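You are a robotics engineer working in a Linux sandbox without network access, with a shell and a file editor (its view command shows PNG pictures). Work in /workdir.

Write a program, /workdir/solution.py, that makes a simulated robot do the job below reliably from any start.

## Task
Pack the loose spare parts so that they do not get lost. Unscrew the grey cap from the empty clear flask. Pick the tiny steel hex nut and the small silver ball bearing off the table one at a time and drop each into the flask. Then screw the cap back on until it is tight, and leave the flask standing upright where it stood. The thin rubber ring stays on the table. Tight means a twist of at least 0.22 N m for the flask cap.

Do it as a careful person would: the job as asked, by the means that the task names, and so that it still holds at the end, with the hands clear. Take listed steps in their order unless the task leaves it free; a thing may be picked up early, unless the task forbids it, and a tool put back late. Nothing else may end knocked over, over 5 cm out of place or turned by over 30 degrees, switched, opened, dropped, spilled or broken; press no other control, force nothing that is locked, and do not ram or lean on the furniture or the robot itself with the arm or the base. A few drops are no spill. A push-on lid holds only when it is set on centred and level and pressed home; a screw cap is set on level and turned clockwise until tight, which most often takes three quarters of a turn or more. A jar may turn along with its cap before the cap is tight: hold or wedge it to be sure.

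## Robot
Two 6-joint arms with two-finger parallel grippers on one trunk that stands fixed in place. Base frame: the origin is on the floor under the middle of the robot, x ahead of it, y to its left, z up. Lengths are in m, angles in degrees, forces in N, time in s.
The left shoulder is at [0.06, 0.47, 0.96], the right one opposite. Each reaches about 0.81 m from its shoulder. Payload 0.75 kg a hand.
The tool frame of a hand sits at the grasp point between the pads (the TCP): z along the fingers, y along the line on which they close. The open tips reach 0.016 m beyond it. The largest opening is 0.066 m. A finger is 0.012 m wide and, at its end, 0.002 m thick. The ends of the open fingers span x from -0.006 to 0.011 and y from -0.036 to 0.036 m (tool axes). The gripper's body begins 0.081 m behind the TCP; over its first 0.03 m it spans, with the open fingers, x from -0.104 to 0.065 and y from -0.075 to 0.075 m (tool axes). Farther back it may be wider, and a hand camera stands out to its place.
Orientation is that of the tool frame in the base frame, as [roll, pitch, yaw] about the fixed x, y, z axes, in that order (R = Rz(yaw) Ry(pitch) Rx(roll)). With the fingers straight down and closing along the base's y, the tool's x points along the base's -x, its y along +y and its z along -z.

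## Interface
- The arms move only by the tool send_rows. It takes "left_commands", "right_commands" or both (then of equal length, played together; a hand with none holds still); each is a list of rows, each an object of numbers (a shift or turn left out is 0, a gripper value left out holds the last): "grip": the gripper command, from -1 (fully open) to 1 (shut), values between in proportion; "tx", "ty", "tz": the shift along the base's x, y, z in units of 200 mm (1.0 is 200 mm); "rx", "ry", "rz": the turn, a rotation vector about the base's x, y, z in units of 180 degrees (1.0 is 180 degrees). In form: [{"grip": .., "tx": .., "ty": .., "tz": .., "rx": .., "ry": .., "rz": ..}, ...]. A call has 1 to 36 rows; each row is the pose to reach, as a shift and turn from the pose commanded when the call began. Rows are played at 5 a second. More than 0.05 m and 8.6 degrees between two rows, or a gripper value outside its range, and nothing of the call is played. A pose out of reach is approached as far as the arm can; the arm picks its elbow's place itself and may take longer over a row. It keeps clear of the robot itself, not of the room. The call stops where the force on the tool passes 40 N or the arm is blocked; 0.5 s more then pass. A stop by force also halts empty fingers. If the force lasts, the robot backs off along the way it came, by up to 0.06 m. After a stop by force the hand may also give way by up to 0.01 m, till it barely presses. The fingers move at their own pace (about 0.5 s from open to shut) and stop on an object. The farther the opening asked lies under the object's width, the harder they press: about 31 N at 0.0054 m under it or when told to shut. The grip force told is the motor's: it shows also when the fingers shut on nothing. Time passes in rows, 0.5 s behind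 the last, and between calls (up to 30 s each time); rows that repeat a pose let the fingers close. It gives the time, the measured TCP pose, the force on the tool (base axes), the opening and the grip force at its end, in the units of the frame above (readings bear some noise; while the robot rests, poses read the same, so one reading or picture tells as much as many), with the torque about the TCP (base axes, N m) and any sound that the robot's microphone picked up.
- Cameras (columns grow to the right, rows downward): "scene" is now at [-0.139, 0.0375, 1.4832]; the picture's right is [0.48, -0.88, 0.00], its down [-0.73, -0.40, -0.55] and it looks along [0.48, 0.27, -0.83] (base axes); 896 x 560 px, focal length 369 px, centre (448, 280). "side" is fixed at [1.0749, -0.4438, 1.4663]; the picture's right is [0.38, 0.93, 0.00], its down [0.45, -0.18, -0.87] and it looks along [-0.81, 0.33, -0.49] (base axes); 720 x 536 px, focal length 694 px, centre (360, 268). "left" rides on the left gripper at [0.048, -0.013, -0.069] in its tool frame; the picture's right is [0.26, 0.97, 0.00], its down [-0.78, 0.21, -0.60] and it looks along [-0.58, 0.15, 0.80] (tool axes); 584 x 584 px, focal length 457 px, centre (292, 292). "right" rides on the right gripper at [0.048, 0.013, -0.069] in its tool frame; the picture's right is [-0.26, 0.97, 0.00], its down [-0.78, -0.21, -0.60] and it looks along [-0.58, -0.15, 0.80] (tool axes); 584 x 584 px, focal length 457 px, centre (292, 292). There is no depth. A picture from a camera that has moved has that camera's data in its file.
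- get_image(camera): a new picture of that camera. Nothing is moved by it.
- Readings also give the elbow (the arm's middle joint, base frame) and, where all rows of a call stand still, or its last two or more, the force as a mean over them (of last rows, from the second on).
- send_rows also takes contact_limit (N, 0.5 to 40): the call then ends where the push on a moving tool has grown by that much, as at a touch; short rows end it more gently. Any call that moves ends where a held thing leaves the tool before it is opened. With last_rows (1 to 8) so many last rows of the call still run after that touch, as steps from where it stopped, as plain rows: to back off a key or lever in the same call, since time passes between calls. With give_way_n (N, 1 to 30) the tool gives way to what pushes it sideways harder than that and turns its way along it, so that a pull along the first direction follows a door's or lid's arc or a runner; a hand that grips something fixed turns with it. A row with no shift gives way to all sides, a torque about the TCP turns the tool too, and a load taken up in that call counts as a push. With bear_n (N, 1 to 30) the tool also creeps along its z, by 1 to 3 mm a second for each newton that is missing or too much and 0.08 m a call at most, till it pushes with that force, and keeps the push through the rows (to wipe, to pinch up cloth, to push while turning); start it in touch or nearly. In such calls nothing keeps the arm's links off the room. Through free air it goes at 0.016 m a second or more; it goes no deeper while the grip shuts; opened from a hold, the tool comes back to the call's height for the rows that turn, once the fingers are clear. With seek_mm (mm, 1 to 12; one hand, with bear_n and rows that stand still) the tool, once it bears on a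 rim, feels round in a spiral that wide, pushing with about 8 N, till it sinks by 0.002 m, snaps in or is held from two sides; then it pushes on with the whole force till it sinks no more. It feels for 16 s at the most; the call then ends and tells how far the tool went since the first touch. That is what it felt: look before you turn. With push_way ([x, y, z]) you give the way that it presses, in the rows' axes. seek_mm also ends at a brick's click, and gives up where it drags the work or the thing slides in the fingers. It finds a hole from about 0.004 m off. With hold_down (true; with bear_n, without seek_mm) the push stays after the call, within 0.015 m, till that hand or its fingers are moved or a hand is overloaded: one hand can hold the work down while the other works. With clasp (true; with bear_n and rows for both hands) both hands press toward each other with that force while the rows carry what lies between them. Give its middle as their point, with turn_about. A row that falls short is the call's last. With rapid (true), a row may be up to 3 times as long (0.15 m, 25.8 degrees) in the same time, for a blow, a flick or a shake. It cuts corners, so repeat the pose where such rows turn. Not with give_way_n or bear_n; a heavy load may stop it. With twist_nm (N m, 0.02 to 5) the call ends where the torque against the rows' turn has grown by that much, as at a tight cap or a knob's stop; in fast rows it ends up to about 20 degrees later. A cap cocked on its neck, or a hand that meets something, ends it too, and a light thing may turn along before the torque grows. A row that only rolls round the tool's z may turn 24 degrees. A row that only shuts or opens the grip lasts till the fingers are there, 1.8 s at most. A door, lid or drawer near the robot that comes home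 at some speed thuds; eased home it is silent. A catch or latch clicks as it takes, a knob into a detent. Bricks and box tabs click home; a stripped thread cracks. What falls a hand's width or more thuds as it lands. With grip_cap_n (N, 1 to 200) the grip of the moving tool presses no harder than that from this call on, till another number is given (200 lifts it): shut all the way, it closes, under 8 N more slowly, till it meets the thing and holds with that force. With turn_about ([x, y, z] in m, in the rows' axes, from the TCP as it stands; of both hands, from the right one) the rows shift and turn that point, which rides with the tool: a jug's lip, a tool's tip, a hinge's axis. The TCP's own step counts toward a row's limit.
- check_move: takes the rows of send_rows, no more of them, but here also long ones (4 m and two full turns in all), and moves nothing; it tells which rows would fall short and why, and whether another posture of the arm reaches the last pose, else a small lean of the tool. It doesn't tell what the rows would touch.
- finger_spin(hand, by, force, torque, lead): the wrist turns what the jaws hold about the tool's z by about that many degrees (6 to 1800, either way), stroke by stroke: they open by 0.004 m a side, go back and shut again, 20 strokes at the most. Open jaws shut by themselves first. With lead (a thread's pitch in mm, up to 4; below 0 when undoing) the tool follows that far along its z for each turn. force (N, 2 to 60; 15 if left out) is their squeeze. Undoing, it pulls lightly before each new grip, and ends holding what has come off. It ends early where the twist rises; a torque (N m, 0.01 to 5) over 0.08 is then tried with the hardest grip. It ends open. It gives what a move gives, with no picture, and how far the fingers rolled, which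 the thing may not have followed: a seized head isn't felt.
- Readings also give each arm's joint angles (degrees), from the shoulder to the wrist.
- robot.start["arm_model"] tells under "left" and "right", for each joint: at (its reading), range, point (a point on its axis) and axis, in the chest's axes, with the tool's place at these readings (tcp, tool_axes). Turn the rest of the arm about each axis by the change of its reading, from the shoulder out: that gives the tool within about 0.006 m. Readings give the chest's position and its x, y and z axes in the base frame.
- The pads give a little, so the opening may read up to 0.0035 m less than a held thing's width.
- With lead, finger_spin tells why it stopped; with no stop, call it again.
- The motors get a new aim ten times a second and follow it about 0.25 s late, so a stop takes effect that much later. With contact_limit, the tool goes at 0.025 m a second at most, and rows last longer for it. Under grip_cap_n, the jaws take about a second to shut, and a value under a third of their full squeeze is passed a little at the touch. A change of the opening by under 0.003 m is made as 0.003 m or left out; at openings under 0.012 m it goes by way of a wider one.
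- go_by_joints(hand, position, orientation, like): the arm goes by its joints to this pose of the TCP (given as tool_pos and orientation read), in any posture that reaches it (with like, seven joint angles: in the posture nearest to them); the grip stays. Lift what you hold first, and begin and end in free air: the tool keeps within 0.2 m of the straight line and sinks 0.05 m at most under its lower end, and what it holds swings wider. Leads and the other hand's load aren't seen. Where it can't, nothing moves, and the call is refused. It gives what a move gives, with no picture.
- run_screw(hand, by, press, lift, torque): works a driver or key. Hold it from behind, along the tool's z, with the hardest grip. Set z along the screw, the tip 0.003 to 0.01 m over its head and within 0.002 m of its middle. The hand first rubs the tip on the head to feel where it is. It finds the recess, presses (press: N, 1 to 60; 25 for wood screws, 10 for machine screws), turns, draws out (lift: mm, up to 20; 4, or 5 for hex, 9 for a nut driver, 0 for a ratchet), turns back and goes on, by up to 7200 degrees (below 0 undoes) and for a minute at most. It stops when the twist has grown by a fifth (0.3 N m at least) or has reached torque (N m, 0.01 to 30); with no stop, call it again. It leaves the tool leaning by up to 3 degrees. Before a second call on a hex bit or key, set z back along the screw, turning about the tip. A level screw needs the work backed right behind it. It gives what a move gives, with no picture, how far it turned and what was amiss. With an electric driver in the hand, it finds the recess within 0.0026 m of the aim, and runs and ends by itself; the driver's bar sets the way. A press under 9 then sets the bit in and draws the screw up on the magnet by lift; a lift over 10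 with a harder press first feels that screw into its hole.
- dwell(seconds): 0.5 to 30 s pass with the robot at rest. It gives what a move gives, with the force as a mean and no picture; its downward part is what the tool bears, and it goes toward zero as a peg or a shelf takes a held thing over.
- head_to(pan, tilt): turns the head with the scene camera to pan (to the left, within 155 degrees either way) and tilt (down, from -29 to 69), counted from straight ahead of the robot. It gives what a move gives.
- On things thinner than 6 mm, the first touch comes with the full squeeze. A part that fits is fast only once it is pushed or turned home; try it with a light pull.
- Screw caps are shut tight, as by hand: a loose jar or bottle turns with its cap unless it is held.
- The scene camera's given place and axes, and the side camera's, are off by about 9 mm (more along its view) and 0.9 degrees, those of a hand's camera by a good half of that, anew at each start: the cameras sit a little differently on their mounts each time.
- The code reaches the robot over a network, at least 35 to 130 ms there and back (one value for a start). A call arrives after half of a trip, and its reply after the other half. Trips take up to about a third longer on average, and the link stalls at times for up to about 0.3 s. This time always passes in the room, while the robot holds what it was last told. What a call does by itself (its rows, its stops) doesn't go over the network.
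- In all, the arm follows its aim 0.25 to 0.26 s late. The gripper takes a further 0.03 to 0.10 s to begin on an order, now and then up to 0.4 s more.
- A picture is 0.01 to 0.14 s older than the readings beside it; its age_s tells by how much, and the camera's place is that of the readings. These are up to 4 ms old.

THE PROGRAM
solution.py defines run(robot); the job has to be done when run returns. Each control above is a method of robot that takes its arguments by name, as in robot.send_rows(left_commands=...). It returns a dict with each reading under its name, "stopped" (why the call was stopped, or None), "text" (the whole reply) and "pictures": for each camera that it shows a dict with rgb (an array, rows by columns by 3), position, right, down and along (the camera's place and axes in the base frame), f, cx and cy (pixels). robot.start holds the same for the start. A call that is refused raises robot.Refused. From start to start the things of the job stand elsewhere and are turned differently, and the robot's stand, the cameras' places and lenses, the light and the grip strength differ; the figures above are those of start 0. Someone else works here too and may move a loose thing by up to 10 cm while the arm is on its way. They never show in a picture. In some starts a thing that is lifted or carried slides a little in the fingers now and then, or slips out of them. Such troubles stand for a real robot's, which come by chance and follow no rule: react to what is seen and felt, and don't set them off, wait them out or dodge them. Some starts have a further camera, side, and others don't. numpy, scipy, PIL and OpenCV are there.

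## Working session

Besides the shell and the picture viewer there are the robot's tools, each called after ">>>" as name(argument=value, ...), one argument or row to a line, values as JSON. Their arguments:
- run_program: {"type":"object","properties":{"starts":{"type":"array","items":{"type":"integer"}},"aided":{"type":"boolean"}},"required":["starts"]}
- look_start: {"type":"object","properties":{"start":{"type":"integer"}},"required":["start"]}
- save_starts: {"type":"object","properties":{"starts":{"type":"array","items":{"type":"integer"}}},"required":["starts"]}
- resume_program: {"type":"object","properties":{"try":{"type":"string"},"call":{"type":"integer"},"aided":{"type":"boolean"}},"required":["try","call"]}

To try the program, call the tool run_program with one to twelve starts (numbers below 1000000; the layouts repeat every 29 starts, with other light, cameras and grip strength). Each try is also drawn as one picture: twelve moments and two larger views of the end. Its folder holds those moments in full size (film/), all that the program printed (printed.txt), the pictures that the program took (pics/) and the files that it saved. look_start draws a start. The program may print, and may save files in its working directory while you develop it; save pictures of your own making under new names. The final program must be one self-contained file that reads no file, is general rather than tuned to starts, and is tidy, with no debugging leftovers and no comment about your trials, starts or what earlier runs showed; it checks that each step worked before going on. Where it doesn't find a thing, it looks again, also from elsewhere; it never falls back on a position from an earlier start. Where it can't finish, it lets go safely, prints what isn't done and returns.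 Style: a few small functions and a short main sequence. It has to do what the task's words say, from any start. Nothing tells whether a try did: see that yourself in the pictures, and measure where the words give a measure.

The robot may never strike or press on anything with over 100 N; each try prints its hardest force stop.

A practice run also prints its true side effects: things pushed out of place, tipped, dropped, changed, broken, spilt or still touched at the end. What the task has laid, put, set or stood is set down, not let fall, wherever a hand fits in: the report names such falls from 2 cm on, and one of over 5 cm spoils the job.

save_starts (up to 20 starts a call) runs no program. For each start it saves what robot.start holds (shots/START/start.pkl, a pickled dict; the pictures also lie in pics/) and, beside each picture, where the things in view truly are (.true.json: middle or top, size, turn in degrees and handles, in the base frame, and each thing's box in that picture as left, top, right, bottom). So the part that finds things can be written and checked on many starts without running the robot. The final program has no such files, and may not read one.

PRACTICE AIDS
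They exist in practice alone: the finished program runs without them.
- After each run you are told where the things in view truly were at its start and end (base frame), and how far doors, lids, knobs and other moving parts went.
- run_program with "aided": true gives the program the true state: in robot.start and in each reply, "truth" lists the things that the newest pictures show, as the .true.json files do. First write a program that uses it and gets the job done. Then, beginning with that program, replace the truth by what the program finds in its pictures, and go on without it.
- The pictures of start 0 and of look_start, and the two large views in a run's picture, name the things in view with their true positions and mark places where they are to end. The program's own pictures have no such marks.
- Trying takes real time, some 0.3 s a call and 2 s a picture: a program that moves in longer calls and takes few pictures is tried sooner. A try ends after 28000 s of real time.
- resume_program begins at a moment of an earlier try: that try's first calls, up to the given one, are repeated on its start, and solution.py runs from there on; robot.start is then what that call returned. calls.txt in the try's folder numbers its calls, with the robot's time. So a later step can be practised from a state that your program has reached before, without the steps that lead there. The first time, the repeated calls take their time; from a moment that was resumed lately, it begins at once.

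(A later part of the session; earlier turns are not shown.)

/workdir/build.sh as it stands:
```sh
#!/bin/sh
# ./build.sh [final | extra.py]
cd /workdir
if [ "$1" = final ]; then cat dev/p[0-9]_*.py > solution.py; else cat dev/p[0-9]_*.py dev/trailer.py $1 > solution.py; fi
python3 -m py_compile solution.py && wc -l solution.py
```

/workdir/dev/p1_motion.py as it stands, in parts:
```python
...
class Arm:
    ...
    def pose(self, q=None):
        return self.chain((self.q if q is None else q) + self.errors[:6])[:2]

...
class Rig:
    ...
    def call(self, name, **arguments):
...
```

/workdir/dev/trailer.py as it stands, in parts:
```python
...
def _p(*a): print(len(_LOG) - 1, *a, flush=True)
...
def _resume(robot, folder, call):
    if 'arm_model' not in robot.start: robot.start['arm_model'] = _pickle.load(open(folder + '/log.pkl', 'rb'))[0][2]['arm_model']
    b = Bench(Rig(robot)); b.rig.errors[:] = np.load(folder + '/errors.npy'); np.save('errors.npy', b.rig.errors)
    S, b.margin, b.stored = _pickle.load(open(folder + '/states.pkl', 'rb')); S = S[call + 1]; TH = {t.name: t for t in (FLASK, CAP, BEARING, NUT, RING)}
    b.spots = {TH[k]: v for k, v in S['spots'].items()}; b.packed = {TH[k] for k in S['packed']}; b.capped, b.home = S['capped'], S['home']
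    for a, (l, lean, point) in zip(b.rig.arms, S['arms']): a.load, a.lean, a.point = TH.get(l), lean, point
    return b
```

```bash
cd /workdir && cat dev/p2_vision.py dev/p3_cal.py
```

```text
# ---------------------------------------------------------------- pictures

class Grid:
    """A square of points on a level plane."""

    def __init__(self, middle, reach, step):
        self.middle, self.step, self.count = np.array(middle, float), step, 2 * int(reach / step) + 1
        self.corner = self.middle - np.array([1, 1, 0]) * step * (self.count // 2)
        rows, columns = np.indices((self.count, self.count))
        self.points = np.float32(self.corner + step * np.dstack([columns, rows, 0 * rows]))

    def sample(self, image, points):
        cells = np.clip(np.rint((points - self.corner) / self.step), 0, self.count - 1).astype(int)
        return image[cells[..., 1], cells[..., 0]]


class View:
    """A picture and the pose of its camera, which follows the calibration."""

    def __init__(self, picture, errors, arm=None):
        self.rgb, self.f, self.errors, self.arm = picture["rgb"], picture["f"], errors, arm
        self.grey = cv2.cvtColor(self.rgb, cv2.COLOR_RGB2GRAY)
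        self.centre = np.array([picture["cx"], picture["cy"]]) - 0.5
        self.place = np.array(picture["position"])
        self.axes = Rotation.from_matrix(np.transpose([picture[k] for k in ("right", "down", "along")])).as_matrix()
        self.hidden = []   # outlines, in the tool frame, of what hides part of the picture
        if arm:
            self.q = arm.q
            p, rot = arm.chain(arm.q)[:2]
            self.place, self.axes = rot.T @ (self.place - p), rot.T @ self.axes
            self.hidden = [(FINGER + [0, arm.width / 2, 0]) * [1, side, 1] for side in (1, -1)]

    def mount(self):
        """The camera's pose on what carries it."""
        return self.place + self.errors[-6:-3], turn(self.errors[-3:]) @ self.axes

    def pose(self):
        place, axes = self.mount()
        p, rot = self.arm.pose(self.q) if self.arm else (np.zeros(3), np.eye(3))
        return p + rot @ place, rot @ axes

    def project(self, points, camera):
        seen = (points - camera[0]) @ camera[1]
        return seen[..., :2] / np.maximum(seen[..., 2:], 1e-3) * self.f + self.centre

    def clear(self, margin):
        """The part of the picture that the hand leaves free."""
        mask = np.ones(self.grey.shape, np.uint8)
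        for outline in self.hidden:
            cv2.fillConvexPoly(mask, cv2.convexHull(np.int32(self.project(outline, self.mount()))), 0)
        return cv2.erode(mask, np.ones((2 * margin + 1,) * 2))

    def flatten(self, image, grid, height=0.0):
        """The image as seen from straight above, were all it shows at this height over the grid."""
        p, rot = self.pose()
        lens = np.array([[self.f, 0, self.centre[0]], [0, self.f, self.centre[1]], [0, 0, 1]])
        warp = lens @ rot.T @ np.c_[[grid.step, 0, 0], [0, grid.step, 0], grid.corner + UP * height - p]
        flat = cv2.warpPerspective(np.float32(image), warp, (grid.count,) * 2, flags=cv2.INTER_LINEAR | cv2.WARP_INVERSE_MAP)
        cells = np.arange(grid.count, dtype=np.float32)
        return flat * (cells * float(warp[2, 0]) + cells[:, None] * float(warp[2, 1]) > -warp[2, 2])

    def edges(self, grid, height):
        """Flattened edges as complex numbers (twice their direction, a strength up to 1), and where they count."""
        pixels = float(grid.step * self.f / np.linalg.norm(grid.middle + UP * height - self.pose()[0]))
        smooth = cv2.GaussianBlur(np.float32(self.rgb), (0, 0), 0.6 * max(1, pixels))
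        red, green, blue = cv2.split(np.log(smooth + 0.12 * float(self.grey.mean())))
        total, power = 0, 0
        for channel in (red + green + blue) / 3, 4 * ((red + blue) / 2 - green):
            flat = cv2.GaussianBlur(self.flatten(channel, grid, height), (0, 0), 0.7)
            jump = (cv2.Sobel(flat, -1, 1, 0) + 1j * cv2.Sobel(flat, -1, 0, 1)) * 0.3 * abs(1 + 1.2j / pixels)
            total, power = total + jump * jump, power + jump.real ** 2 + jump.imag ** 2
        seen = cv2.erode(self.flatten(self.clear(6), grid, height), np.ones((7, 7))) > 0.99
        return total / (power + 0.12 ** 2) * seen, seen


def spread(image, kernel):
    return cv2.filter2D(np.float32(image), -1, np.float32(kernel / np.abs(kernel).sum()), borderType=cv2.BORDER_CONSTANT)


def likeness(view, thing, grid):
    """How much of the thing's round edges shows for each grid point it might stand on, and how much of them could."""
    ray = view.pose()[0] - grid.middle
    foot = complex(*ray[:2]) / ray[2] * thing.height if thing.alone and grid.step < 0.001 else 1e-9
    half = int((thing.rings[-1] + 0.012 + abs(foot)) / grid.step)
    y, x = np.mgrid[-half:half + 1, -half:half + 1] * grid.step
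    top = x + 1j * y
    outline = top - foot * np.clip((top / foot).real, 0, 1)   # close by, the side of a lone thing shows as well
    ring = sum(np.exp(2j * np.angle(way) - ((np.abs(way) - r) / max(0.0005, 0.7 * grid.step)) ** 2) / r
               for r in thing.rings for way in (top, outline))
    edges, seen = view.edges(grid, thing.level)
    score = (spread(edges.real, ring.real) + spread(edges.imag, ring.imag)) * 2 / np.pi
    if thing.alone:
        score -= spread(np.abs(edges), np.abs(np.abs(outline) - thing.rings[-1] - 0.007) < 0.004)
    return score, spread(seen, np.abs(ring))


def search(views, thing, grid, allowed=True):
    """The grid point where the thing most likely stands, and how like it that looks."""
    total, weights = 0, 0.3
    for view in views:
        score, seen = likeness(view, thing, grid)
        away = grid.points - np.float32(view.pose()[0])
        sharp = np.minimum(1, 0.4 ** 2 / np.einsum("ijk,ijk->ij", away, away)) * (seen > 0.8)
        total, weights = total + sharp * cv2.dilate(score, disc(5)), weights + sharp
    total = cv2.GaussianBlur(total / weights, (0, 0), 1.2) * allowed
    return np.float64(grid.points[np.unravel_index(total.argmax(), total.shape)]), total.max()


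def pinpoint(view, thing, guess):
    """Where exactly the thing stands, and how like it that looks. Its size in the picture tells its depth."""
    ray = view.pose()[0] - guess - UP * thing.level
    scores, points = [], []
    for rise in np.linspace(-0.009, 0.009, 13):
        grid = Grid(guess + ray / ray[2] * rise, thing.rings[-1] + 0.018, 0.0004)
        near = apart(grid.points, grid.middle) < 0.006
        scores.append(likeness(view, thing, grid)[0][near] - 0.03 * (rise / 0.006) ** 2)
        points.append(grid.points[near])
    scores, points = np.concatenate(scores), np.concatenate(points)
    best = scores.argmax()
    weights = np.maximum(scores - 0.85 * scores[best], 1e-9) ** 2 * (np.linalg.norm(points - points[best], axis=1) < 0.007)
    return weights @ points / weights.sum(), scores[best]


def largest(mask):
    """The largest connected part of a mask."""
    labels = cv2.connectedComponents(np.uint8(mask))[1]
    return labels == 1 + np.argmax(np.bincount(labels.ravel(), minlength=2)[1:])


def disc(size):
    return cv2.getStructuringElement(cv2.MORPH_ELLIPSE, (size, size))


def bare_table(view, grid):
    """Which grid points lie on the bare table top: the largest bright and even area in the picture."""
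    bright = np.log(cv2.GaussianBlur(np.float32(view.rgb.min(axis=2)), (0, 0), 1) + 10)
    even = cv2.morphologyEx(bright, cv2.MORPH_GRADIENT, disc(3)) < 0.12
    flat = view.flatten(bright * even, grid)
    bare = largest(cv2.morphologyEx(np.uint8(flat > np.percentile(flat, 85) - 0.7), cv2.MORPH_OPEN, disc(11)))
    return cv2.morphologyEx(np.uint8(bare), cv2.MORPH_CLOSE, disc(25))


# ---------------------------------------------------------------- calibration

def fingertips(view, brightest):
    """Pixels of the fingers' leading corners in a picture where only the fingers are dark."""
    corners = []
    for tip in TIPS:
        guess, beyond = view.project(np.array([tip, tip + [0.001, -0.01 * tip[1], 0.001]]), view.mount())
        left, top = np.maximum(np.int32(guess) - 70, 0)
        patch = cv2.resize(np.float32(brightest[top:top + 140, left:left + 140]), None, fx=4, fy=4)
        dark = np.argwhere(largest(patch < np.percentile(patch, [3, 60]).mean()))[:, ::-1] / 4 - 0.375 + [left, top]
        along = dark @ unit(beyond - guess)
        corners.append(dark[along > along.max() - 1].mean(axis=0))
    return np.array(corners)


def features(view):
    """Rays to the picture's distinct spots, in the camera's axes, their descriptors and their sizes."""
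    points, codes = cv2.SIFT_create(2500, contrastThreshold=0.01).detectAndCompute(view.grey, view.clear(12))
    if len(points) < 2:
        return np.ones((2, 3)), np.zeros((2, 128)), np.ones(2)
    rays = np.c_[(np.array([point.pt for point in points]) - 0.25 - view.centre) / view.f, np.ones(len(points))]
    rays /= np.linalg.norm(rays, axis=1, keepdims=True)
    return rays, np.sqrt(codes / codes.sum(axis=1, keepdims=True)), np.array([point.size for point in points])


def skew(a, b, base):
    """Angle by which rays a and b, from two places that lie base apart, fail to meet."""
    return np.sum(np.cross(a, b) * base, axis=-1) / np.sqrt(np.sum(np.cross(a, base) ** 2 + np.cross(b, base) ** 2, axis=-1))


def matches(views):
    """Spots seen in two pictures: the numbers of both views, the rays of both and the spots' sizes."""
    found, pairs = [features(view) for view in views], []
    for i, j in itertools.combinations(range(len(views)), 2):
        (p, rot), (p2, rot2) = views[i].pose(), views[j].pose()
        unlike = 1 - found[i][1] @ found[j][1].T
        mate, two = unlike.argmin(axis=1), np.partition(unlike, 1, axis=1)[:, :2]
        a, b, size = found[i][0], found[j][0][mate], np.hypot(found[i][2], found[j][2][mate])
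        good = (two[:, 0] < np.minimum(0.64 * two[:, 1], 0.18)) & (unlike.argmin(axis=0)[mate] == np.arange(len(mate)))
        good = np.flatnonzero(good & (np.abs(skew(a @ rot.T, b @ rot2.T, p2 - p)) < 0.12))
        if len(good) >= 10:
            fits = cv2.findEssentialMat((a / a[:, 2:])[good, :2], (b / b[:, 2:])[good, :2], np.eye(3), cv2.RANSAC, 0.999, 0.002)[1]
            if fits is not None and fits.sum() >= 10:
                pairs += [(i, j, a[k], b[k], size[k]) for k in good[fits.ravel() > 0][::1 + fits.sum() // 60]]
    if len(pairs) < 100:
        raise Trouble("the pictures have too little in common to calibrate the arms")
    return [np.array(column) for column in zip(*pairs)]


def calibrate(rig, views):
    """Finds the joint offsets and camera mounts with which all pictures agree."""
    hands = [[view for view in views if view.arm is arm] for arm in rig.arms]
    tips = [(own[0], fingertips(own[0], np.max([view.grey for view in own], axis=0))) for own in hands]
    i, j, a, b, size = matches(views)
    usual = np.r_[np.tile([0.02, 0.008, 0.008, 0.05, 0.04, 0.04] + [0.004] * 3 + [0.008] * 3, 2), [0.01] * 3, [0.015] * 3]

    def misses(errors):
        rig.errors[:] = errors
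        places, axes = map(np.array, zip(*[view.pose() for view in views]))
        rays = skew(np.einsum("nij,nj->ni", axes[i], a), np.einsum("nij,nj->ni", axes[j], b), places[j] - places[i])
        corners = np.ravel([view.project(TIPS, view.mount()) - seen for view, seen in tips])
        return np.r_[rays * views[-1].f / (1 + 0.15 * size), corners / 4]

    errors, trust = np.zeros(30), np.r_[np.ones(len(i)), [8] * 8]
    for scale in 20, 20, 8, 8, 3, 3, 1.5, 1, 1, 0.7, 0.5, 0.5:
        miss = misses(errors)
        weight = trust / (1 + (miss / scale) ** 2) / scale
        jac = np.transpose([misses(errors + nudge) - miss for nudge in 1e-6 * np.eye(30)]) / 1e-6
        errors -= np.linalg.lstsq(np.r_[jac * weight[:, None], np.diag(1 / usual)], np.r_[miss * weight, errors / usual], rcond=None)[0]
    if np.median(np.abs(misses(errors))) > 0.6:
        raise Trouble("the arms could not be calibrated")
```

```bash
cd /workdir && cat dev/p4_bench.py
```

```text
# ---------------------------------------------------------------- the table and the ways over it

def outside(value, low, high=np.inf):
    return np.maximum(np.maximum(low - value, value - high), 0)


class Bench:
    """Where the things stand, and where the arms have room."""

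    def __init__(self, rig):
        self.rig, self.spots, self.packed, self.home = rig, {}, set(), None
        self.capped, self.tight, self.surveys = True, False, 0
        self.grid = Grid([0.55, 0, TABLE], 0.65, 0.005)
        self.margin = self.stored = None   # distances from the edge of the bare top, and from the bins on it

    def survey(self):
        """Finds all things anew. The first survey also calibrates the arms and maps the table."""
        views, self.surveys = self.rig.survey(self.surveys), self.surveys + 1
        if self.margin is None:
            calibrate(self.rig, views)
            bare, ahead = bare_table(views[0], self.grid), self.grid.points[..., 0]
            self.margin, self.stored = (cv2.distanceTransform(mask, cv2.DIST_L2, 5) * self.grid.step
                                        for mask in (bare, bare | (ahead < ahead[bare > 0].min() + 0.2)))
        self.find(views)

    def find(self, views):
        grid = Grid([0.55, 0, TABLE], 0.42, 0.0012)
        allowed = self.grid.sample(cv2.dilate(self.margin, disc(9)), grid.points) > 0
        spot, score = search(views, CAP, Grid(grid.middle + UP * SEAT, 0.42, grid.step), allowed)
        self.spots, self.capped = {}, score > 0.42
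        if self.capped:
            self.note(CAP, spot)
        for thing, least in (FLASK, 0.3), (CAP, 0.4), (BEARING, 0.42), (NUT, 0.15), (RING, 0.3):
            if thing not in self.spots and thing not in self.packed:
                spot, score = search(views, thing, grid, allowed)
                if score > least:
                    self.note(thing, spot)
                    allowed = allowed & (apart(grid.points, spot) > thing.width * (thing is BEARING) / 2)

    def note(self, thing, spot):
        if self.capped and thing in (FLASK, CAP):
            self.spots[FLASK] = spot - UP * SEAT * (thing is CAP)
            self.spots[CAP] = self.spots[FLASK] + UP * SEAT
        else:
            self.spots[thing] = spot

    def spot(self, thing):
        """The middle of the thing's foot."""
        if thing not in self.spots:
            raise Trouble(f"the {thing.name} was not found")
        return self.spots[thing]

    def sight(self, arm, thing):
        """Measures a thing's place anew with the hand's camera."""
        view, grid = self.rig.look(arm), Grid(self.spot(thing), 0.06, 0.0008)
        spot, score = pinpoint(view, thing, search([view], thing, grid, apart(grid.points, grid.middle) < 0.018)[0])
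        if score < (0.42 if thing is BEARING else 0.25):
            raise Trouble(f"the {thing.name} is not where it was")
        self.note(thing, spot)

    def clearance(self, arm, q, ignored=()):
        """The least gap between the arm and the things, the bins, the table or the other arm."""
        middles, radii = arm.spheres(q)
        other = self.rig.other(arm)
        others, sizes = other.spheres(other.q)
        over = middles[:, 2] - TABLE
        gaps = [(np.linalg.norm(middles[:, None] - others, axis=2) - sizes).min(axis=1) + 0.02,
                np.hypot(self.grid.sample(self.stored, middles) + 0.01, outside(over, 0, 0.13)),
                np.where(radii > 0.025, over + 0.01, 1)]
        for thing, spot in self.spots.items():
            if thing not in ignored:
                gaps.append(np.hypot(outside(apart(middles, spot), 0, thing.width / 2), outside(middles[:, 2], 0, spot[2] + thing.height)))
        return (np.min(gaps, axis=0) - radii).min()

    def plan(self, thing, spot, arms, leans=LEANS, yaws=YAWS, backs=None, ignored=()):
        """The arm, lean and yaw that have the most room to take or leave the thing at this spot."""
        grasp, options = GRASPS[thing], []
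        for arm, lean, yaw in itertools.product(arms, leans, yaws):
            if abs(yaw) * lean < 0.6:
                path = [arm.posture(spot + UP * grasp.height, grasp.point + UP * back, lean, yaw) for back in (*(backs or grasp.backs), -0.005)]
                if all(q is not None and q[2] > 0.6 for q in path):
                    room = min(0.03, *(self.clearance(arm, q, (thing, *ignored)) for q in path))
                    if room > 0:
                        options.append((room - 0.012 * lean - 0.002 * abs(yaw), arm, lean, yaw))
        if not options:
            raise Trouble(f"no hand has room for the {thing.name} at {np.round(spot, 2)}")
        return max(options, key=lambda option: option[0])[1:]

    def travel(self, arm, goal, opening=None):
        """Moves the arm to these joint readings, high over all things."""
        def raised(q):
            for _ in range(40):
                middles, radii = arm.spheres(q)
                if min(middles[:, 2] - radii) > TABLE + 0.22 and self.clearance(arm, q) > 0.03:
                    break
                q = q - [0, 0.015, 0, 0, 0, 0]
            return q
        arm.follow([*map(raised, np.linspace(arm.q, goal, 6)), goal], opening, rest=2)

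    def crowding(self, thing, room):
        """For each grid point, by how much the thing would stand too near the table's edge or the other things."""
        near = [outside(apart(self.grid.points, spot), room if other is not RING else room / 2)
                for other, spot in self.spots.items() if other is not thing and not (self.capped and other is CAP)]
        return 5 * outside(self.margin, 0.07) + sum(near)

    def station(self):
        """The arm that is to hold the flask, and a place where the other arm reaches its cap."""
        points, options = self.grid.points, []
        for holder in self.rig.arms:
            worker = self.rig.other(holder).shoulder
            cost = (apart(points, self.spot(FLASK)) + 2 * self.crowding(FLASK, 0.14)
                    + 9 * outside(apart(points, worker), 0.3, 0.47) + 5 * outside(apart(points, holder.shoulder), 0.52, 0.68))
            cost += 20 * sum(outside(apart(spot, holder.shoulder), 0.5, 0.76) for spot in (self.spot(FLASK), self.home) if spot is not None)
            cost += 0 if self.capped else 20 * outside(apart(self.spot(CAP), worker), 0, 0.55)
            options.append((cost.min(), holder, np.float64(points.reshape(-1, 3)[cost.argmin()])))
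        return min(options, key=lambda option: option[0])[1:]

    def free_place(self, thing, arm):
        """A spot within easy reach of the arm, with room around it."""
        points, other = self.grid.points, self.rig.other(arm)
        cost = (0.3 * apart(points, arm.pose()[0]) + self.crowding(thing, 0.16) + outside(self.margin, 0.12)
                + 3 * outside(apart(points, arm.shoulder), 0.3, 0.46) + outside(apart(points, other.pose()[0]), 0.16))
        return np.r_[points.reshape(-1, 3)[cost.argmin()][:2], self.spot(FLASK)[2]]
```

```bash
cd /workdir && cat dev/p5_job.py; cat dev/trailer.py; cat dev/off2.py
```

```text
# ---------------------------------------------------------------- handling

def pose_for(arm, target, point, lean, yaw):
    q = arm.posture(target, point, lean, yaw)
    if q is None:
        raise Trouble(f"the {arm.side} arm does not reach {np.round(target, 2)}")
    return q


def shift(arm, way, **options):
    arm.line(arm.pose()[0] + way, **options)


def holds(arm):
    return arm.load is not None and -0.007 < arm.width - arm.load.width < 0.003


def check_hold(arm):
    if not holds(arm):
        raise Trouble(f"the {arm.load.name} is not in the {arm.side} hand")


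def close_on(bench, arm, thing, lean):
    arm.grip(0)
    p, rot = arm.pose()
    arm.load, arm.lean = thing, lean
    arm.point = rot.T @ (bench.spot(thing) + UP * GRASPS[thing].height - p) * [1, 0, 1]
    check_hold(arm)


def take(bench, thing, arm, lean, yaw):
    """Steers the hand to the thing by its camera and closes it."""
    grasp = GRASPS[thing]

    def goal(back):
        return pose_for(arm, bench.spot(thing) + UP * grasp.height, grasp.point + UP * back, lean, yaw)

    far, near = grasp.backs
    bench.travel(arm, goal(far), grasp.opening)
    bench.sight(arm, thing)
    arm.line(*arm.pose(goal(near)), rest=2)
    bench.sight(arm, thing)
    arm.settle(*arm.pose(goal(near)), within=0.0015)
    arm.line(*arm.pose(goal(0)), step=0.006)
    if thing is CAP:
        arm.settle(*arm.pose(goal(0)))
    close_on(bench, arm, thing, lean)


def withdraw(bench, arm):
    """Opens the hand, backs it away along its fingers and parks the arm."""
    arm.grip(GRASPS[arm.load].opening if arm.load else max(arm.width, 0.02))
    arm.load = None
    p, rot = arm.pose()
    if p[2] < TABLE + 0.2:
        shift(arm, -rot[:, 2] * (0.04 if rot[2, 2] < -0.3 else 0.06))
    bench.travel(arm, PARK, FULL_OPEN)


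def put_down(bench, arm):
    """Sets what the hand holds on a free part of the table."""
    thing, spot = arm.load, bench.free_place(arm.load, arm)
    _, lean, yaw = bench.plan(thing, spot, [arm], [arm.lean])
    bench.travel(arm, pose_for(arm, spot + UP * 0.03, arm.point, lean, yaw))
    arm.line(*arm.pose(pose_for(arm, spot - UP * 0.003, arm.point, lean, yaw)), step=0.003, contact_limit=12)
    check_hold(arm)
    bench.note(thing, spot)


def carry(bench, holder, place):
    """Carries the flask low over the table and stands it on the place."""
    spot, grasp = np.r_[place[:2], bench.spot(FLASK)[2]], GRASPS[FLASK]

    def goal(rise):
        return holder.pose(pose_for(holder, spot + UP * (grasp.height + rise), holder.point, SIDEWAYS, 0))

    if apart(spot, bench.spot(FLASK)) > 0.008:
        shift(holder, UP * 0.016, step=0.005)
        holder.line(*goal(0.016))
        holder.line(*goal(-0.003), step=0.004)
        check_hold(holder)
        p, rot = holder.pose()
        bench.note(FLASK, np.r_[(p + rot @ holder.point)[:2], spot[2]])
        if p[2] > goal(0.005)[0][2]:   # it has slid down in the fingers
            holder.grip(FULL_OPEN)
            take(bench, FLASK, holder, SIDEWAYS, 0)


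def hold_flask(bench):
    """One arm takes the flask to where the other can work on it. Gives both arms."""
    holder, place = bench.station()
    take(bench, FLASK, holder, SIDEWAYS, 0)
    if bench.home is None:
        bench.home = bench.spot(FLASK)
    carry(bench, holder, place)
    return holder, bench.rig.other(holder)


def roll(arm, way, **options):
    """Turns the hand about its fingers to the end of its range: way 1 shuts a cap, -1 opens it."""
    return arm.follow([np.r_[arm.q[:5], way * arm.sense * np.radians(166)]], **options)


def regrip(arm, way):
    """Takes the cap anew, ready for a full stroke that way."""
    arm.grip(FULL_OPEN)
    roll(arm, -way)
    arm.grip(0)
    check_hold(arm)


def unscrew(holder, worker):
    """Turns the cap until it comes up without the flask."""
    for _ in range(4):
        roll(worker, -1, pace=0.8)
        low, held = worker.pose()[0], holder.pose()[0]
        shift(worker, UP * 0.018, step=0.004)
        if worker.pose()[0][2] > low[2] + 0.011 and holder.pose()[0][2] < held[2] + 0.002:
            return
        worker.line(low)
        regrip(worker, -1)
    raise Trouble("the cap does not come off")


def sight_held_cap(bench, arm):
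    """Measures where the cap sits in the fingers, in which it may have slid."""
    view, (p, rot) = bench.rig.look(arm), arm.pose()
    view.hidden = []
    spot, score = max((pinpoint(view, CAP, p + rot @ arm.point - UP * slide) for slide in (0, 0.008, 0.016)), key=lambda fit: fit[1])
    if score < 0.45:
        raise Trouble("the cap is not level in the fingers")
    arm.point = rot.T @ (spot - p)


def seat_cap(bench, worker):
    """Lowers the cap over the flask's neck."""
    def goal(gap):
        return pose_for(worker, bench.spot(FLASK) + UP * (RIM + gap), worker.point, 0, 2.8)

    bench.travel(worker, goal(0.025))
    sight_held_cap(bench, worker)
    bench.sight(worker, FLASK)
    worker.line(*worker.pose(goal(0.006)), rest=2)
    bench.sight(worker, FLASK)
    worker.settle(*worker.pose(goal(0.006)), within=0.0007)
    bench.rig.look(worker)
    bench.rig.look(bench.rig.other(worker))
    worker.line(*worker.pose(goal(-0.008)), step=0.003)
    bench.rig.look(worker)
    worker.line(*worker.pose(goal(-0.031)), step=0.004)
    bench.rig.look(worker)


def tighten(worker):
    for _ in range(4):
        if roll(worker, 1, pace=0.5, twist_nm=0.35):
            return
        regrip(worker, 1)
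    raise Trouble("the cap does not get tight")


# ---------------------------------------------------------------- the job

def open_flask(bench):
    if bench.capped:
        holder, worker = hold_flask(bench)
        take(bench, CAP, worker, 0, -2.8)
        unscrew(holder, worker)
        shift(worker, UP * 0.035, step=0.008)
        bench.capped = False
        put_down(bench, worker)
        withdraw(bench, worker)
        withdraw(bench, holder)


def pack(bench, part):
    arm, lean, yaw = bench.plan(part, bench.spot(part), bench.rig.arms)
    take(bench, part, arm, lean, yaw)
    shift(arm, UP * 0.03, step=0.008)
    check_hold(arm)
    _, lean, yaw = bench.plan(part, bench.spot(FLASK) + UP * (RIM + 0.01), [arm], backs=[0.05], ignored=[FLASK])
    over = RIM + 0.005 + part.width / 2 * np.sin(abs(lean - arm.lean))

    def goal(back):
        return pose_for(arm, bench.spot(FLASK) + UP * over, arm.point + UP * back, lean, yaw)

    bench.travel(arm, goal(0.04))
    bench.sight(arm, FLASK)
    arm.line(*arm.pose(goal(0.005)), rest=2)
    bench.sight(arm, FLASK)
    arm.settle(*arm.pose(goal(0)))
    check_hold(arm)
    arm.grip(GRASPS[part].opening)
    bench.rig.look(arm)
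    shift(arm, UP * 0.03, opening=FULL_OPEN, rest=2)
    bench.rig.look(arm)
    bench.packed.add(part)
    del bench.spots[part]
    withdraw(bench, arm)


def close_flask(bench):
    holder, worker = hold_flask(bench)
    if bench.capped:
        take(bench, CAP, worker, 0, 2.8)
    else:
        take(bench, CAP, *bench.plan(CAP, bench.spot(CAP), [worker], [0]))
        shift(worker, UP * 0.03, step=0.008)
        seat_cap(bench, worker)
        bench.capped = True
    tighten(worker)
    bench.rig.look(worker)
    withdraw(bench, worker)
    carry(bench, holder, bench.home)
    withdraw(bench, holder)


def recover(bench):
    """Sets down what the hands hold and parks the arms, the one that may hold the flask last."""
    for arm in sorted(bench.rig.arms, key=lambda arm: arm.load is FLASK):
        if holds(arm) and arm.load is not FLASK and not (arm.load is CAP and bench.capped):
            put_down(bench, arm)
        withdraw(bench, arm)


def attempt(bench, step, *things):
    """Does a step; when it goes wrong, clears the hands, looks at everything anew and tries again."""
    for _ in range(4):
        try:
            return step(bench, *things)
        except Trouble as trouble:
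            print(f"{trouble}; looking again")
            recover(bench)
            bench.survey()
    step(bench, *things)


def run(robot):
    bench = Bench(Rig(robot))
    for arm in bench.rig.arms:
        arm.follow([PARK], FULL_OPEN)
    bench.survey()
    attempt(bench, open_flask)
    attempt(bench, pack, NUT)
    attempt(bench, pack, BEARING)
    attempt(bench, close_flask)


# ======== development logging (not part of the final program)
import pickle as _pickle, traceback as _tb, time as _time
np.set_printoptions(precision=4, suppress=True, linewidth=200)
_LOG = []; _STATES = {}; _RUN = run; _T = {}; _B = []
_N = {'flask': 'water flask', 'cap': 'flask cap', 'bearing': 'small ball bearing', 'nut': 'steel nut', 'ring': 'o-ring'}
class _Log:
    def __init__(s, robot): s.r = robot; s.start = robot.start; s.Refused = robot.Refused; _LOG.append(('start', {}, robot.start))
    def __getattr__(s, n):
        f = getattr(s.r, n)
        def g(**k):
            o = f(**k); _LOG.append((n, k, o))
            _T.update({t['name']: t for t in o.get('truth', [])})
            if _B: b = _B[0]; _STATES[len(_LOG) - 1] = dict(spots={t.name: p for t, p in b.spots.items()}, packed=[t.name for t in b.packed], capped=b.capped, home=b.home,
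                arms=[(a.load and a.load.name, getattr(a, 'lean', 0), getattr(a, 'point', None)) for a in b.rig.arms])
            if o.get('stopped'): _p('  STOP', o['stopped'])
            if 'heard' in o.get('text', ''): _p('  ', o['text'][o['text'].index('heard'):][:60].split('\n')[0])
            return o
        return g
def _p(*a): print(len(_LOG) - 1, *a, flush=True)
def _true(thing):
    t = _T.get(_N[thing.name]); return None if t is None else np.r_[t['centre'][:2], t['foot_top_z'][0]]
def _off(thing, p):
    t = _true(thing); return '' if t is None else 'off %s tilt %s' % (((p - t) * 1e3).round(1), _T[_N[thing.name]]['tilt'])
def _arm(a): return '%s %s w %.4f F %s tw %.2f q7 %.0f' % (a.side[0], a.pose()[0], a.width, a.force, a.twist, np.degrees(a.q[5]))
def _wrap(owner, name, after=None, before=None):
    get = (lambda: owner[name]) if isinstance(owner, dict) else (lambda: getattr(owner, name))
    try: f = get()
    except (KeyError, AttributeError): return
    def g(*a, **k):
        if before: before(*a, **k)
        r = f(*a, **k)
        if after: after(r, *a, **k)
        return r
    g.__name__ = name
    owner.__setitem__(name, g) if isinstance(owner, dict) else setattr(owner, name, g)
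_G = globals()
_wrap(Bench, '__init__', lambda r, b, *a: _B.append(b))
_wrap(_G, 'calibrate', lambda r, rig, v: np.save('errors.npy', rig.errors))
_wrap(_G, 'search', lambda r, v, t, *a: len(v) > 1 and _p('search', t.name, r[0], '%.2f' % r[1], _off(t, r[0])))
_wrap(_G, 'pinpoint', lambda r, v, t, *a, **k: _p('  pin', v.arm.side[0], t.name, r[0], '%.2f' % r[1], _off(t, r[0])))
_wrap(Bench, 'plan', lambda r, b, t, *a, **k: _p('plan', t.name, r[0].side, np.degrees(r[1:]).round()))
_wrap(Bench, 'station', lambda r, b: _p('station', r[0].side, r[1]))
_wrap(Arm, 'grip', lambda r, a, o: _p('  grip %.3f' % o, _arm(a)))
_wrap(Arm, 'line', lambda r, a, p, *x, **k: _p('  line', ((a.pose()[0] - p) * 1e3).round(1), _arm(a)))
_wrap(Arm, 'settle', lambda r, a, p, *x, **k: _p('  settle', ((a.pose()[0] - p) * 1e3).round(1)))
_wrap(_G, 'roll', lambda r, a, *x, **k: _p('  roll', r, _arm(a)))
for _n in 'open_flask pack close_flask bring_home recover put_down carry withdraw'.split():
    _wrap(_G, _n, before=lambda *a, _n=_n, **k: _p('==' + _n, *[getattr(x, 'name', getattr(x, 'side', '')) for x in a[1:]]))
_wrap(Trouble, '__init__', lambda r, t, *a: _p('!! TROUBLE', *a))
def run(robot):
    try: (_G.get('_MAIN') or _RUN)(_Log(robot))
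    except Exception: _tb.print_exc(file=__import__('sys').stdout)
    finally:
        _p('end; sim time', [o['time'] for n, k, o in _LOG if 'time' in o][-1], 'cpu %.0f' % _time.process_time())
        for n, k, o in _LOG:
            for c in o.get('pictures', {}).values(): c['rgb'] = cv2.imencode('.png', np.ascontiguousarray(c['rgb']))[1] if _G.get('_KEEP', 1) else None
        _pickle.dump(_LOG, open('log.pkl', 'wb'))
        if _B: _pickle.dump((_STATES, _B[0].margin, _B[0].stored), open('states.pkl', 'wb'))
def _resume(robot, folder, call):
    if 'arm_model' not in robot.start: robot.start['arm_model'] = _pickle.load(open(folder + '/log.pkl', 'rb'))[0][2]['arm_model']
    b = Bench(Rig(robot)); b.rig.errors[:] = np.load(folder + '/errors.npy'); np.save('errors.npy', b.rig.errors)
    S, b.margin, b.stored = _pickle.load(open(folder + '/states.pkl', 'rb')); S = S[call + 1]; TH = {t.name: t for t in (FLASK, CAP, BEARING, NUT, RING)}
    b.spots = {TH[k]: v for k, v in S['spots'].items()}; b.packed = {TH[k] for k in S['packed']}; b.capped, b.home = S['capped'], S['home']
    for a, (l, lean, point) in zip(b.rig.arms, S['arms']): a.load, a.lean, a.point = TH.get(l), lean, point
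    return b
import sys,pickle,types,glob,time; sys.path.insert(0,'/workdir'); from m import montage
exec(''.join(open(f).read() for f in sorted(glob.glob('/workdir/dev/p[0-9]_*.py'))))
np.set_printoptions(precision=4,suppress=True,linewidth=200)
NAMES={'flask':'water flask','cap':'flask cap','bearing':'small ball bearing','nut':'steel nut','ring':'o-ring'}
def load(run,cal=None):
    L=pickle.load(open(run+'/log.pkl','rb')); rig=Rig(types.SimpleNamespace(start=L[0][2])); A={a.side:a for a in rig.arms}
    try: rig.errors[:]=np.load((cal or run)+'/errors.npy')
    except FileNotFoundError: pass
    V=[]
    for i,(n,k,o) in enumerate(L):
        if 'left_tool_pos' in o:
            for a in rig.arms: a.read(o)
        for c,p in o.get('pictures',{}).items():
            if p['rgb'].ndim<3: p['rgb']=cv2.imdecode(p['rgb'],1)
            v=View(p,A[c].errors if c in SIDES else rig.errors[24:],A.get(c)); v.cam=c; v.call=i; v.truth={t['name']:t for t in o.get('truth',[])}; V.append(v)
    return rig,V,L
```

```bash
cd /workdir && cat dev/x1.py; sed -n 115,160p runs/012_start0/calls.txt | cut -c1-220; grep -n "" runs/012_start0/printed.txt | tail -60 | cut -c1-200
```

```text
def _MAIN(robot):
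    b=_resume(robot,'/workdir/runs/012_start0',132); W,H=b.rig.arms
    def goal(gap,off=np.zeros(3)): return W.pose(pose_for(W, b.spot(FLASK) + UP * (RIM + gap)+off+[0,.002,0], W.point, 0, 2.8))
    def truth():
        robot.get_image(camera='left'); c,f=_T['flask cap'],_T['water flask']; _p('     T',c['centre'],c['yaw'],c['tilt'],f['centre'],f['yaw'],f['tilt'])
    for off in [(2.5,0),(0,-2.5),(-2.5,0),(0,2.5)]:
        off=np.r_[off,0]*1e-3; _p('OFF',off); W.line(*goal(.003,off)); W.settle(*goal(.003,off),within=.0006); truth()
        o=b.rig.call('send_rows',left_commands=[{}]*3,bear_n=6,seek_mm=4); W.lead[:]=0; _p(o['stopped'],o['text'][:400].replace('\n',' | ')); _p(_arm(W),o['time'])
        truth(); _p('   H',_arm(H)); W.line(*goal(.005),step=.004)
    W.settle(*goal(.003)); o=b.rig.call('send_rows',left_commands=[{}]*3,bear_n=6,seek_mm=4); W.lead[:]=0; truth()
    if W.pose()[0][2]>.985: return
    W.line(*goal(-.031),step=.003); truth()
    W.follow([W.q+np.radians([0,0,0,0,0,-240])],pace=.5,twist_nm=.3); truth()
    for i in range(18):
        o=b.rig.call('send_rows',left_commands=[dict(rz=-4/180)]*3); _p(_arm(W),'H tq',o['right_wrist_torque'])
        if i%3==2: truth()
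        if W.twist>.7: break
    truth(); _p(_T['flask cap'])
115 247.7 s send_rows
116 247.7 s get_image
117 249.8 s send_rows
118 249.8 s get_image
119 250.8 s send_rows
120 253.0 s send_rows
121 253.8 s send_rows
122 254.6 s send_rows
123 255.3 s send_rows
124 257.1 s send_rows
125 258.7 s send_rows
126 265.9 s send_rows
127 266.0 s get_image
128 266.7 s get_image
129 268.4 s send_rows
130 268.4 s get_image
131 269.5 s send_rows
132 270.3 s send_rows
133 270.3 s get_image
134 270.4 s get_image
135 272.2 s send_rows
136 272.2 s get_image
137 274.2 s send_rows
138 274.3 s get_image
139 281.5 s send_rows
140 288.7 s send_rows
141 294.2 s send_rows
142 294.3 s get_image
143 296.1 s send_rows
144 297.7 s send_rows
145 303.8 s send_rows
146 305.4 s send_rows
147 308.0 s send_rows
148 310.0 s send_rows
149 311.7 s send_rows
150 313.5 s send_rows
151 320.7 s send_rows
55:87   grip 0.030 l [0.3633 0.1089 1.022 ] w 0.0300 F [-12.3  14.1  -7. ] tw 0.03 q7 -2
56:88 ==pack bearing
57:88 plan bearing left [ 0. 60.]
58:90   pin l bearing [0.395  0.2456 0.7983] 0.73 off [-4.  -1.4 -1.7] tilt 0
59:91   line [-0.7 -1.  -1.7] l [0.3992 0.247  0.8366] w 0.0479 F [1.6 0.3 6.2] tw 0.01 q7 57
60:92   pin l bearing [0.3955 0.2464 0.7968] 0.63 off [-3.5 -0.6 -3.2] tilt 0
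61:93   settle [-0.6  1.1 -1.8]
62:94   line [1.  0.2 2.8] l [0.4015 0.249  0.8146] w 0.0472 F [ 6.2 -2.4 17.1] tw 0.04 q7 56
63:95   grip 0.000 l [0.4016 0.2491 0.8147] w 0.0264 F [-2.   0.2 13.4] tw 0.06 q7 57
64:96   line [-0.3  0.3 -4. ] l [0.4013 0.2494 0.8407] w 0.0264 F [ 1.6  0.8 -9.1] tw -0.00 q7 57
65:96 plan bearing left [0. 0.]
66:98   pin l flask [0.358  0.1141 0.7952] 0.69 off [-4.   0.1 -4.8] tilt 0
67:99   line [-0.6 -1.5  0.5] l [0.3617 0.1075 0.9976] w 0.0264 F [ 1.1 -2.9  6.1] tw -0.04 q7 -3
68:100   pin l flask [0.3581 0.1139 0.7953] 0.49 off [-3.9 -0.1 -4.7] tilt 0
69:101   settle [ 0.1 -0.4  0.9]
70:102    heard: thud
71:102   grip 0.048 l [0.3631 0.1092 0.9905] w 0.0485 F [ 2.  -3.6  5.5] tw 0.00 q7 -3
72:104   line [ 0.3 -0.5 -1.2] l [0.3634 0.1087 1.0193] w 0.0660 F [ 0.6  0.3 -8.3] tw 0.03 q7 -3
73:105 ==withdraw left
74:106   grip 0.048 l [0.3636 0.1087 1.0202] w 0.0479 F [ 2.1 -0.7 -6.7] tw 0.03 q7 -3
75:107 ==close_flask
76:107 station right [0.36  0.115 0.8  ]
77:109   pin r flask [0.3593 0.1156 0.795 ] 0.54 off [-2.7  1.6 -5. ] tilt 0
78:110   line [ 1.4 -0.5 -2.5] r [0.3361 0.0671 0.891 ] w 0.0660 F [ -5.3 -12.1   5.8] tw -0.04 q7 -0
79:111   pin r flask [0.36   0.1167 0.7969] 0.58 off [-2.   2.7 -3.1] tilt 0
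80:112   settle [ 0.2  0.5 -1.1]
81:113   line [0.6 0.6 0. ] r [0.3608 0.1177 0.8869] w 0.0660 F [ -7.8 -15.2   5.7] tw 0.01 q7 -0
82:114   grip 0.000 r [0.3607 0.1178 0.8859] w 0.0436 F [-2.5 -8.3  4.7] tw -0.04 q7 -1
83:114 ==carry right 
84:114 plan cap left [0. 0.]
85:116   pin l cap [0.5053 0.3617 0.7948] 0.85 off [-1.7 -1.3 -5.2] tilt 0
86:117   line [ 2.7 -0.5  2. ] l [0.5079 0.3613 0.8598] w 0.0660 F [1.8 0.6 5.4] tw -0.00 q7 -2
87:118   pin l cap [0.5057 0.3617 0.7949] 0.84 off [-1.3 -1.3 -5.1] tilt 0
88:119   settle [ 0.3 -0.1 -0.9]
89:120   line [-0.9 -1.  -1. ] l [0.5047 0.3607 0.8189] w 0.0660 F [2.  0.4 6.3] tw 0.02 q7 -2
90:123   settle [-0.3  0.1 -0.2]
91:124   grip 0.000 l [0.5053 0.362  0.8202] w 0.0416 F [11.4 -3.2 -1. ] tw -0.06 q7 -2
92:125   line [ 0.1  0.4 -0.5] l [0.5054 0.3624 0.8497] w 0.0416 F [ 0.9 -0.2 -9.4] tw -0.04 q7 -2
93:127   pin l cap [0.3606 0.1176 0.9951] 0.55 off [-4.4  1.6 -1.9] tilt 3
94:127   pin l cap [0.3603 0.1179 0.9948] 0.55 off [-4.7  1.9 -2.2] tilt 3
95:127   pin l cap [0.3612 0.1158 0.9811] 0.14 off [ -3.8  -0.2 -15.9] tilt 3
96:128   pin l flask [0.3585 0.1161 0.7959] 0.33 off [-4.5  0.1 -4.1] tilt 0
97:129   line [ 0.3 -0.5 -1.5] l [0.3592 0.1146 1.003 ] w 0.0416 F [ 2.1 -0.4  5.8] tw 0.01 q7 158
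98:130   pin l flask [0.3581 0.1163 0.7957] 0.35 off [-4.9  0.3 -4.3] tilt 0
99:132   settle [-0.5  0.5 -0.9]
100:135   line [-1.   2.2  0.6] l [0.3575 0.1174 0.9909] w 0.0416 F [ 0.8 -0.8  5.8] tw 0.07 q7 158
101:137   line [0.1 0.6 2.1] l [0.3586 0.1158 0.9694] w 0.0416 F [ 7.7 -7.7 18.7] tw 0.06 q7 158
102:141   STOP stopped in row 16 (left hand): the torque grew by the amount asked; the commanded pose is now the measured one
103:141   roll True l [0.3577 0.1157 0.9666] w 0.0416 F [ 3.4 -2.2  3.5] tw 0.26 q7 -111
104:142 ==withdraw left
105:143   grip 0.066 l [0.3578 0.1157 0.9665] w 0.0657 F [ 3.  -3.2  1.8] tw 0.05 q7 -110
106:144   line [ 0.7 -0.3 -4.4] l [0.3586 0.1155 1.0021] w 0.0657 F [ 1.5 -2.5 -7.7] tw -0.01 q7 -110
107:145 ==carry right 
108:146   line [ 0.1 -0.1  0.8] r [0.3616 0.1191 0.9027] w 0.0436 F [  6.   13.7 -12.9] tw 0.03 q7 -1
109:147   line [ 2.1 -2.5  3.8] r [0.4643 0.1079 0.9045] w 0.0432 F [-12.8 -17.4   3.9] tw 0.04 q7 -0
110:148   line [ 3.3 -1.3  4.1] r [0.4655 0.1091 0.8858] w 0.0432 F [ -9.1 -15.8   7.7] tw -0.05 q7 -1
111:148 ==withdraw right
112:149   grip 0.066 r [0.4653 0.1094 0.8849] w 0.0660 F [ -7.7 -13.2   6.8] tw -0.01 q7 -1
113:150   line [-0.7  2.1  1.6] r [0.4304 0.0631 0.8955] w 0.0660 F [ 11.   15.  -10.3] tw -0.09 q7 -1
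114:151 end; sim time 320.7 cpu 31
```

```bash
cd /workdir && cat > dev/x1.py <<'E'
def _MAIN(robot):
    b=_resume(robot,'/workdir/runs/012_start0',141); W,H=b.rig.arms
    def truth():
        robot.get_image(camera='left'); c,f=_T['flask cap'],_T['water flask']; _p('     T',c['centre'],c['yaw'],c['tilt'],f['centre'],f['yaw'],f['tilt'])
    truth(); _p(_T['flask cap']); _p(_T['water flask'])
    def step(d):
        o=b.rig.call('send_rows',left_commands=[dict(rz=-d/180)]*3); _p('q7 %.1f tw %.2f w %.4f'%(np.degrees(W.q[5]),W.twist,W.width),'H tq',o['right_wrist_torque'],W.pose()[0])
    for i in range(14):
        step(3)
        if i%2==1: truth()
        if W.twist>.8: break
    truth()
    for i in range(16):
        step(-3)
        if i%2==1: truth()
E
./build.sh dev/x1.py
```

```text
938 solution.py
```

>>> resume_program(
  try="012_start0",
  call=141,
  aided=true,
)

```text
start 0: the program ran to its end; ended at 331 s after 47 calls; force stops 0; side effects: water flask is still touched; water flask/cap is still touched; picture: runs/015_start0/film.png
truly, at the start (base frame, m): water flask middle [0.466, 0.112, 0.887], turned -174.0 degrees; small ball bearing middle [0.399, 0.247, 0.804], turned -53.0 degrees; steel nut middle [0.592, 0.061, 0.802], turned 111.0 degrees; flask cap middle [0.466, 0.112, 0.959], turned -174.0 degrees
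truly, at the end (base frame, m): water flask middle [0.356, 0.108, 0.887], turned 159.0 degrees; small ball bearing middle [0.357, 0.111, 0.812], turned -163.0 degrees; steel nut middle [0.356, 0.1, 0.807], turned 11.0 degrees; flask cap middle [0.356, 0.109, 0.96], turned -97.0 degrees; o-ring middle [0.58, -0.081, 0.801], turned -90.0 degrees
37.3 tw -0.85 w 0.0416 H tq [-0.16, 0.11, -0.75] [0.3561 0.1125 0.9687]
16      T [0.359, 0.112, 0.962] -129.0 1 [0.358, 0.112, 0.889] 170.0 1
17 q7 -141.6 tw -0.52 w 0.0419 H tq [0.08, 0.09, -0.52] [0.3558 0.1118 0.9689]
18 q7 -144.2 tw -0.61 w 0.0419 H tq [-0.04, 0.13, -0.61] [0.3548 0.1112 0.9689]
19      T [0.358, 0.111, 0.962] -135.0 1 [0.357, 0.11, 0.889] 163.0 1
20 q7 -146.3 tw -0.83 w 0.0419 H tq [0.13, 0.0, -0.94] [0.3546 0.1105 0.9692]
21 q7 -149.4 tw -0.83 w 0.0419 H tq [0.18, 0.0, -0.87] [0.354  0.1101 0.9695]
22      T [0.357, 0.11, 0.962] -140.0 1 [0.356, 0.109, 0.89] 158.0 2
23      T [0.357, 0.11, 0.962] -140.0 1 [0.356, 0.109, 0.89] 158.0 2
24 q7 -149.0 tw -0.09 w 0.0419 H tq [0.36, -0.1, -0.04] [0.3539 0.1102 0.9696]
25 q7 -148.4 tw 0.48 w 0.0419 H tq [0.62, -0.12, 0.37] [0.3533 0.1097 0.9694]
26      T [0.356, 0.11, 0.962] -140.0 1 [0.356, 0.109, 0.889] 158.0 1
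27 q7 -145.3 tw 0.51 w 0.0419 H tq [0.22, 0.0, 0.3] [0.353  0.1095 0.9685]
28 q7 -142.1 tw 0.47 w 0.0419 H tq [0.12, 0.08, 0.31] [0.3529 0.1094 0.9684]
29      T [0.356, 0.109, 0.961] -134.0 1 [0.356, 0.108, 0.889] 158.0 1
30 q7 -138.8 tw 0.42 w 0.0419 H tq [0.14, -0.01, 0.32] [0.3528 0.1094 0.9682]
31 q7 -135.9 tw 0.38 w 0.0419 H tq [0.05, 0.04, 0.28] [0.3527 0.1094 0.9681]
32      T [0.356, 0.109, 0.961] -128.0 1 [0.356, 0.108, 0.888] 159.0 1
33 q7 -133.0 tw 0.31 w 0.0419 H tq [-0.25, 0.07, 0.29] [0.3532 0.109  0.9671]
34 q7 -129.5 tw 0.25 w 0.0419 H tq [-0.3, 0.09, 0.12] [0.3529 0.1093 0.9671]
35      T [0.356, 0.109, 0.96] -121.0 1 [0.356, 0.108, 0.887] 159.0 1
36 q7 -126.4 tw 0.19 w 0.0419 H tq [-0.3, 0.07, 0.12] [0.3528 0.1094 0.9672]
37 q7 -123.0 tw 0.11 w 0.0419 H tq [-0.15, -0.06, 0.12] [0.3528 0.1094 0.9672]
38      T [0.356, 0.109, 0.96] -115.0 1 [0.356, 0.108, 0.887] 159.0 1
39 q7 -120.0 tw 0.04 w 0.0419 H tq [-0.43, 0.09, 0.0] [0.3525 0.1096 0.9674]
40 q7 -116.8 tw 0.04 w 0.0419 H tq [-0.09, -0.06, 0.13] [0.3529 0.1094 0.9673]
41      T [0.356, 0.109, 0.96] -109.0 1 [0.356, 0.108, 0.887] 159.0 1
42 q7 -113.6 tw 0.10 w 0.0419 H tq [-0.29, 0.02, 0.06] [0.3528 0.1096 0.9673]
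43 q7 -110.6 tw 0.09 w 0.0419 H tq [-0.14, -0.08, 0.1] [0.3529 0.1095 0.9674]
44      T [0.356, 0.109, 0.96] -103.0 1 [0.356, 0.107, 0.887] 159.0 1
45 q7 -107.7 tw 0.06 w 0.0416 H tq [-0.22, -0.06, 0.0] [0.3526 0.1099 0.9674]
46 q7 -104.7 tw 0.07 w 0.0416 H tq [-0.25, -0.01, 0.03] [0.3526 0.11   0.9674]
47      T [0.356, 0.109, 0.96] -97.0 1 [0.356, 0.108, 0.887] 159.0 1
47 end; sim time 331.0 cpu 1
```

```bash
cd /workdir && head -30 runs/015_start0/printed.txt | cut -c1-700; ls runs/015_start0
```

```text
1      T [0.363, 0.116, 0.96] -107.0 0 [0.363, 0.116, 0.887] -170.0 0
1 {'name': 'flask cap', 'centre': [0.363, 0.116, 0.96], 'size': [0.044, 0.044, 0.036], 'yaw': -107.0, 'tilt': 0, 'foot_top_z': [0.941, 0.978]}
1 {'name': 'water flask', 'centre': [0.363, 0.116, 0.887], 'size': [0.048, 0.048, 0.174], 'yaw': -170.0, 'tilt': 0, 'foot_top_z': [0.8, 0.974]}
2 q7 -111.5 tw -0.44 w 0.0416 H tq [0.21, -0.27, -0.34] [0.3579 0.1156 0.9668]
3 q7 -113.6 tw -0.77 w 0.0416 H tq [-0.11, -0.01, -0.64] [0.3577 0.1161 0.9669]
4      T [0.363, 0.116, 0.96] -109.0 0 [0.363, 0.116, 0.887] -170.0 0
5 q7 -116.4 tw -0.81 w 0.0416 H tq [-0.47, 0.12, -0.69] [0.3574 0.1155 0.9671]
6 q7 -118.3 tw -1.11 w 0.0416 H tq [-0.34, 0.03, -0.93] [0.3577 0.1154 0.9676]
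7      T [0.362, 0.115, 0.96] -112.0 0 [0.362, 0.115, 0.888] -173.0 0
8 q7 -123.2 tw -0.61 w 0.0416 H tq [-0.05, 0.05, -0.59] [0.3579 0.1154 0.9677]
9 q7 -126.4 tw -0.55 w 0.0416 H tq [-0.11, 0.12, -0.55] [0.3571 0.1148 0.9678]
10      T [0.36, 0.114, 0.961] -118.0 1 [0.36, 0.114, 0.888] -179.0 1
11 q7 -129.9 tw -0.38 w 0.0416 H tq [-0.06, 0.06, -0.33] [0.3559 0.1137 0.9679]
12 q7 -132.7 tw -0.48 w 0.0416 H tq [-0.14, 0.15, -0.42] [0.356  0.1126 0.9683]
13      T [0.359, 0.112, 0.961] -124.0 1 [0.358, 0.112, 0.889] 175.0 1
14 q7 -134.9 tw -0.69 w 0.0416 H tq [0.01, -0.04, -0.59] [0.3561 0.1125 0.9683]
15 q7 -137.3 tw -0.85 w 0.0416 H tq [-0.16, 0.11, -0.75] [0.3561 0.1125 0.9687]
16      T [0.359, 0.112, 0.962] -129.0 1 [0.358, 0.112, 0.889] 170.0 1
17 q7 -141.6 tw -0.52 w 0.0419 H tq [0.08, 0.09, -0.52] [0.3558 0.1118 0.9689]
18 q7 -144.2 tw -0.61 w 0.0419 H tq [-0.04, 0.13, -0.61] [0.3548 0.1112 0.9689]
19      T [0.358, 0.111, 0.962] -135.0 1 [0.357, 0.11, 0.889] 163.0 1
20 q7 -146.3 tw -0.83 w 0.0419 H tq [0.13, 0.0, -0.94] [0.3546 0.1105 0.9692]
21 q7 -149.4 tw -0.83 w 0.0419 H tq [0.18, 0.0, -0.87] [0.354  0.1101 0.9695]
22      T [0.357, 0.11, 0.962] -140.0 1 [0.356, 0.109, 0.89] 158.0 2
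23      T [0.357, 0.11, 0.962] -140.0 1 [0.356, 0.109, 0.89] 158.0 2
24 q7 -149.0 tw -0.09 w 0.0419 H tq [0.36, -0.1, -0.04] [0.3539 0.1102 0.9696]
25 q7 -148.4 tw 0.48 w 0.0419 H tq [0.62, -0.12, 0.37] [0.3533 0.1097 0.9694]
26      T [0.356, 0.11, 0.962] -140.0 1 [0.356, 0.109, 0.889] 158.0 1
27 q7 -145.3 tw 0.51 w 0.0419 H tq [0.22, 0.0, 0.3] [0.353  0.1095 0.9685]
28 q7 -142.1 tw 0.47 w 0.0419 H tq [0.12, 0.08, 0.31] [0.3529 0.1094 0.9684]
calls.txt
errors.npy
film
film.png
log.pkl
pics
printed.txt
solution.py
states.pkl
```

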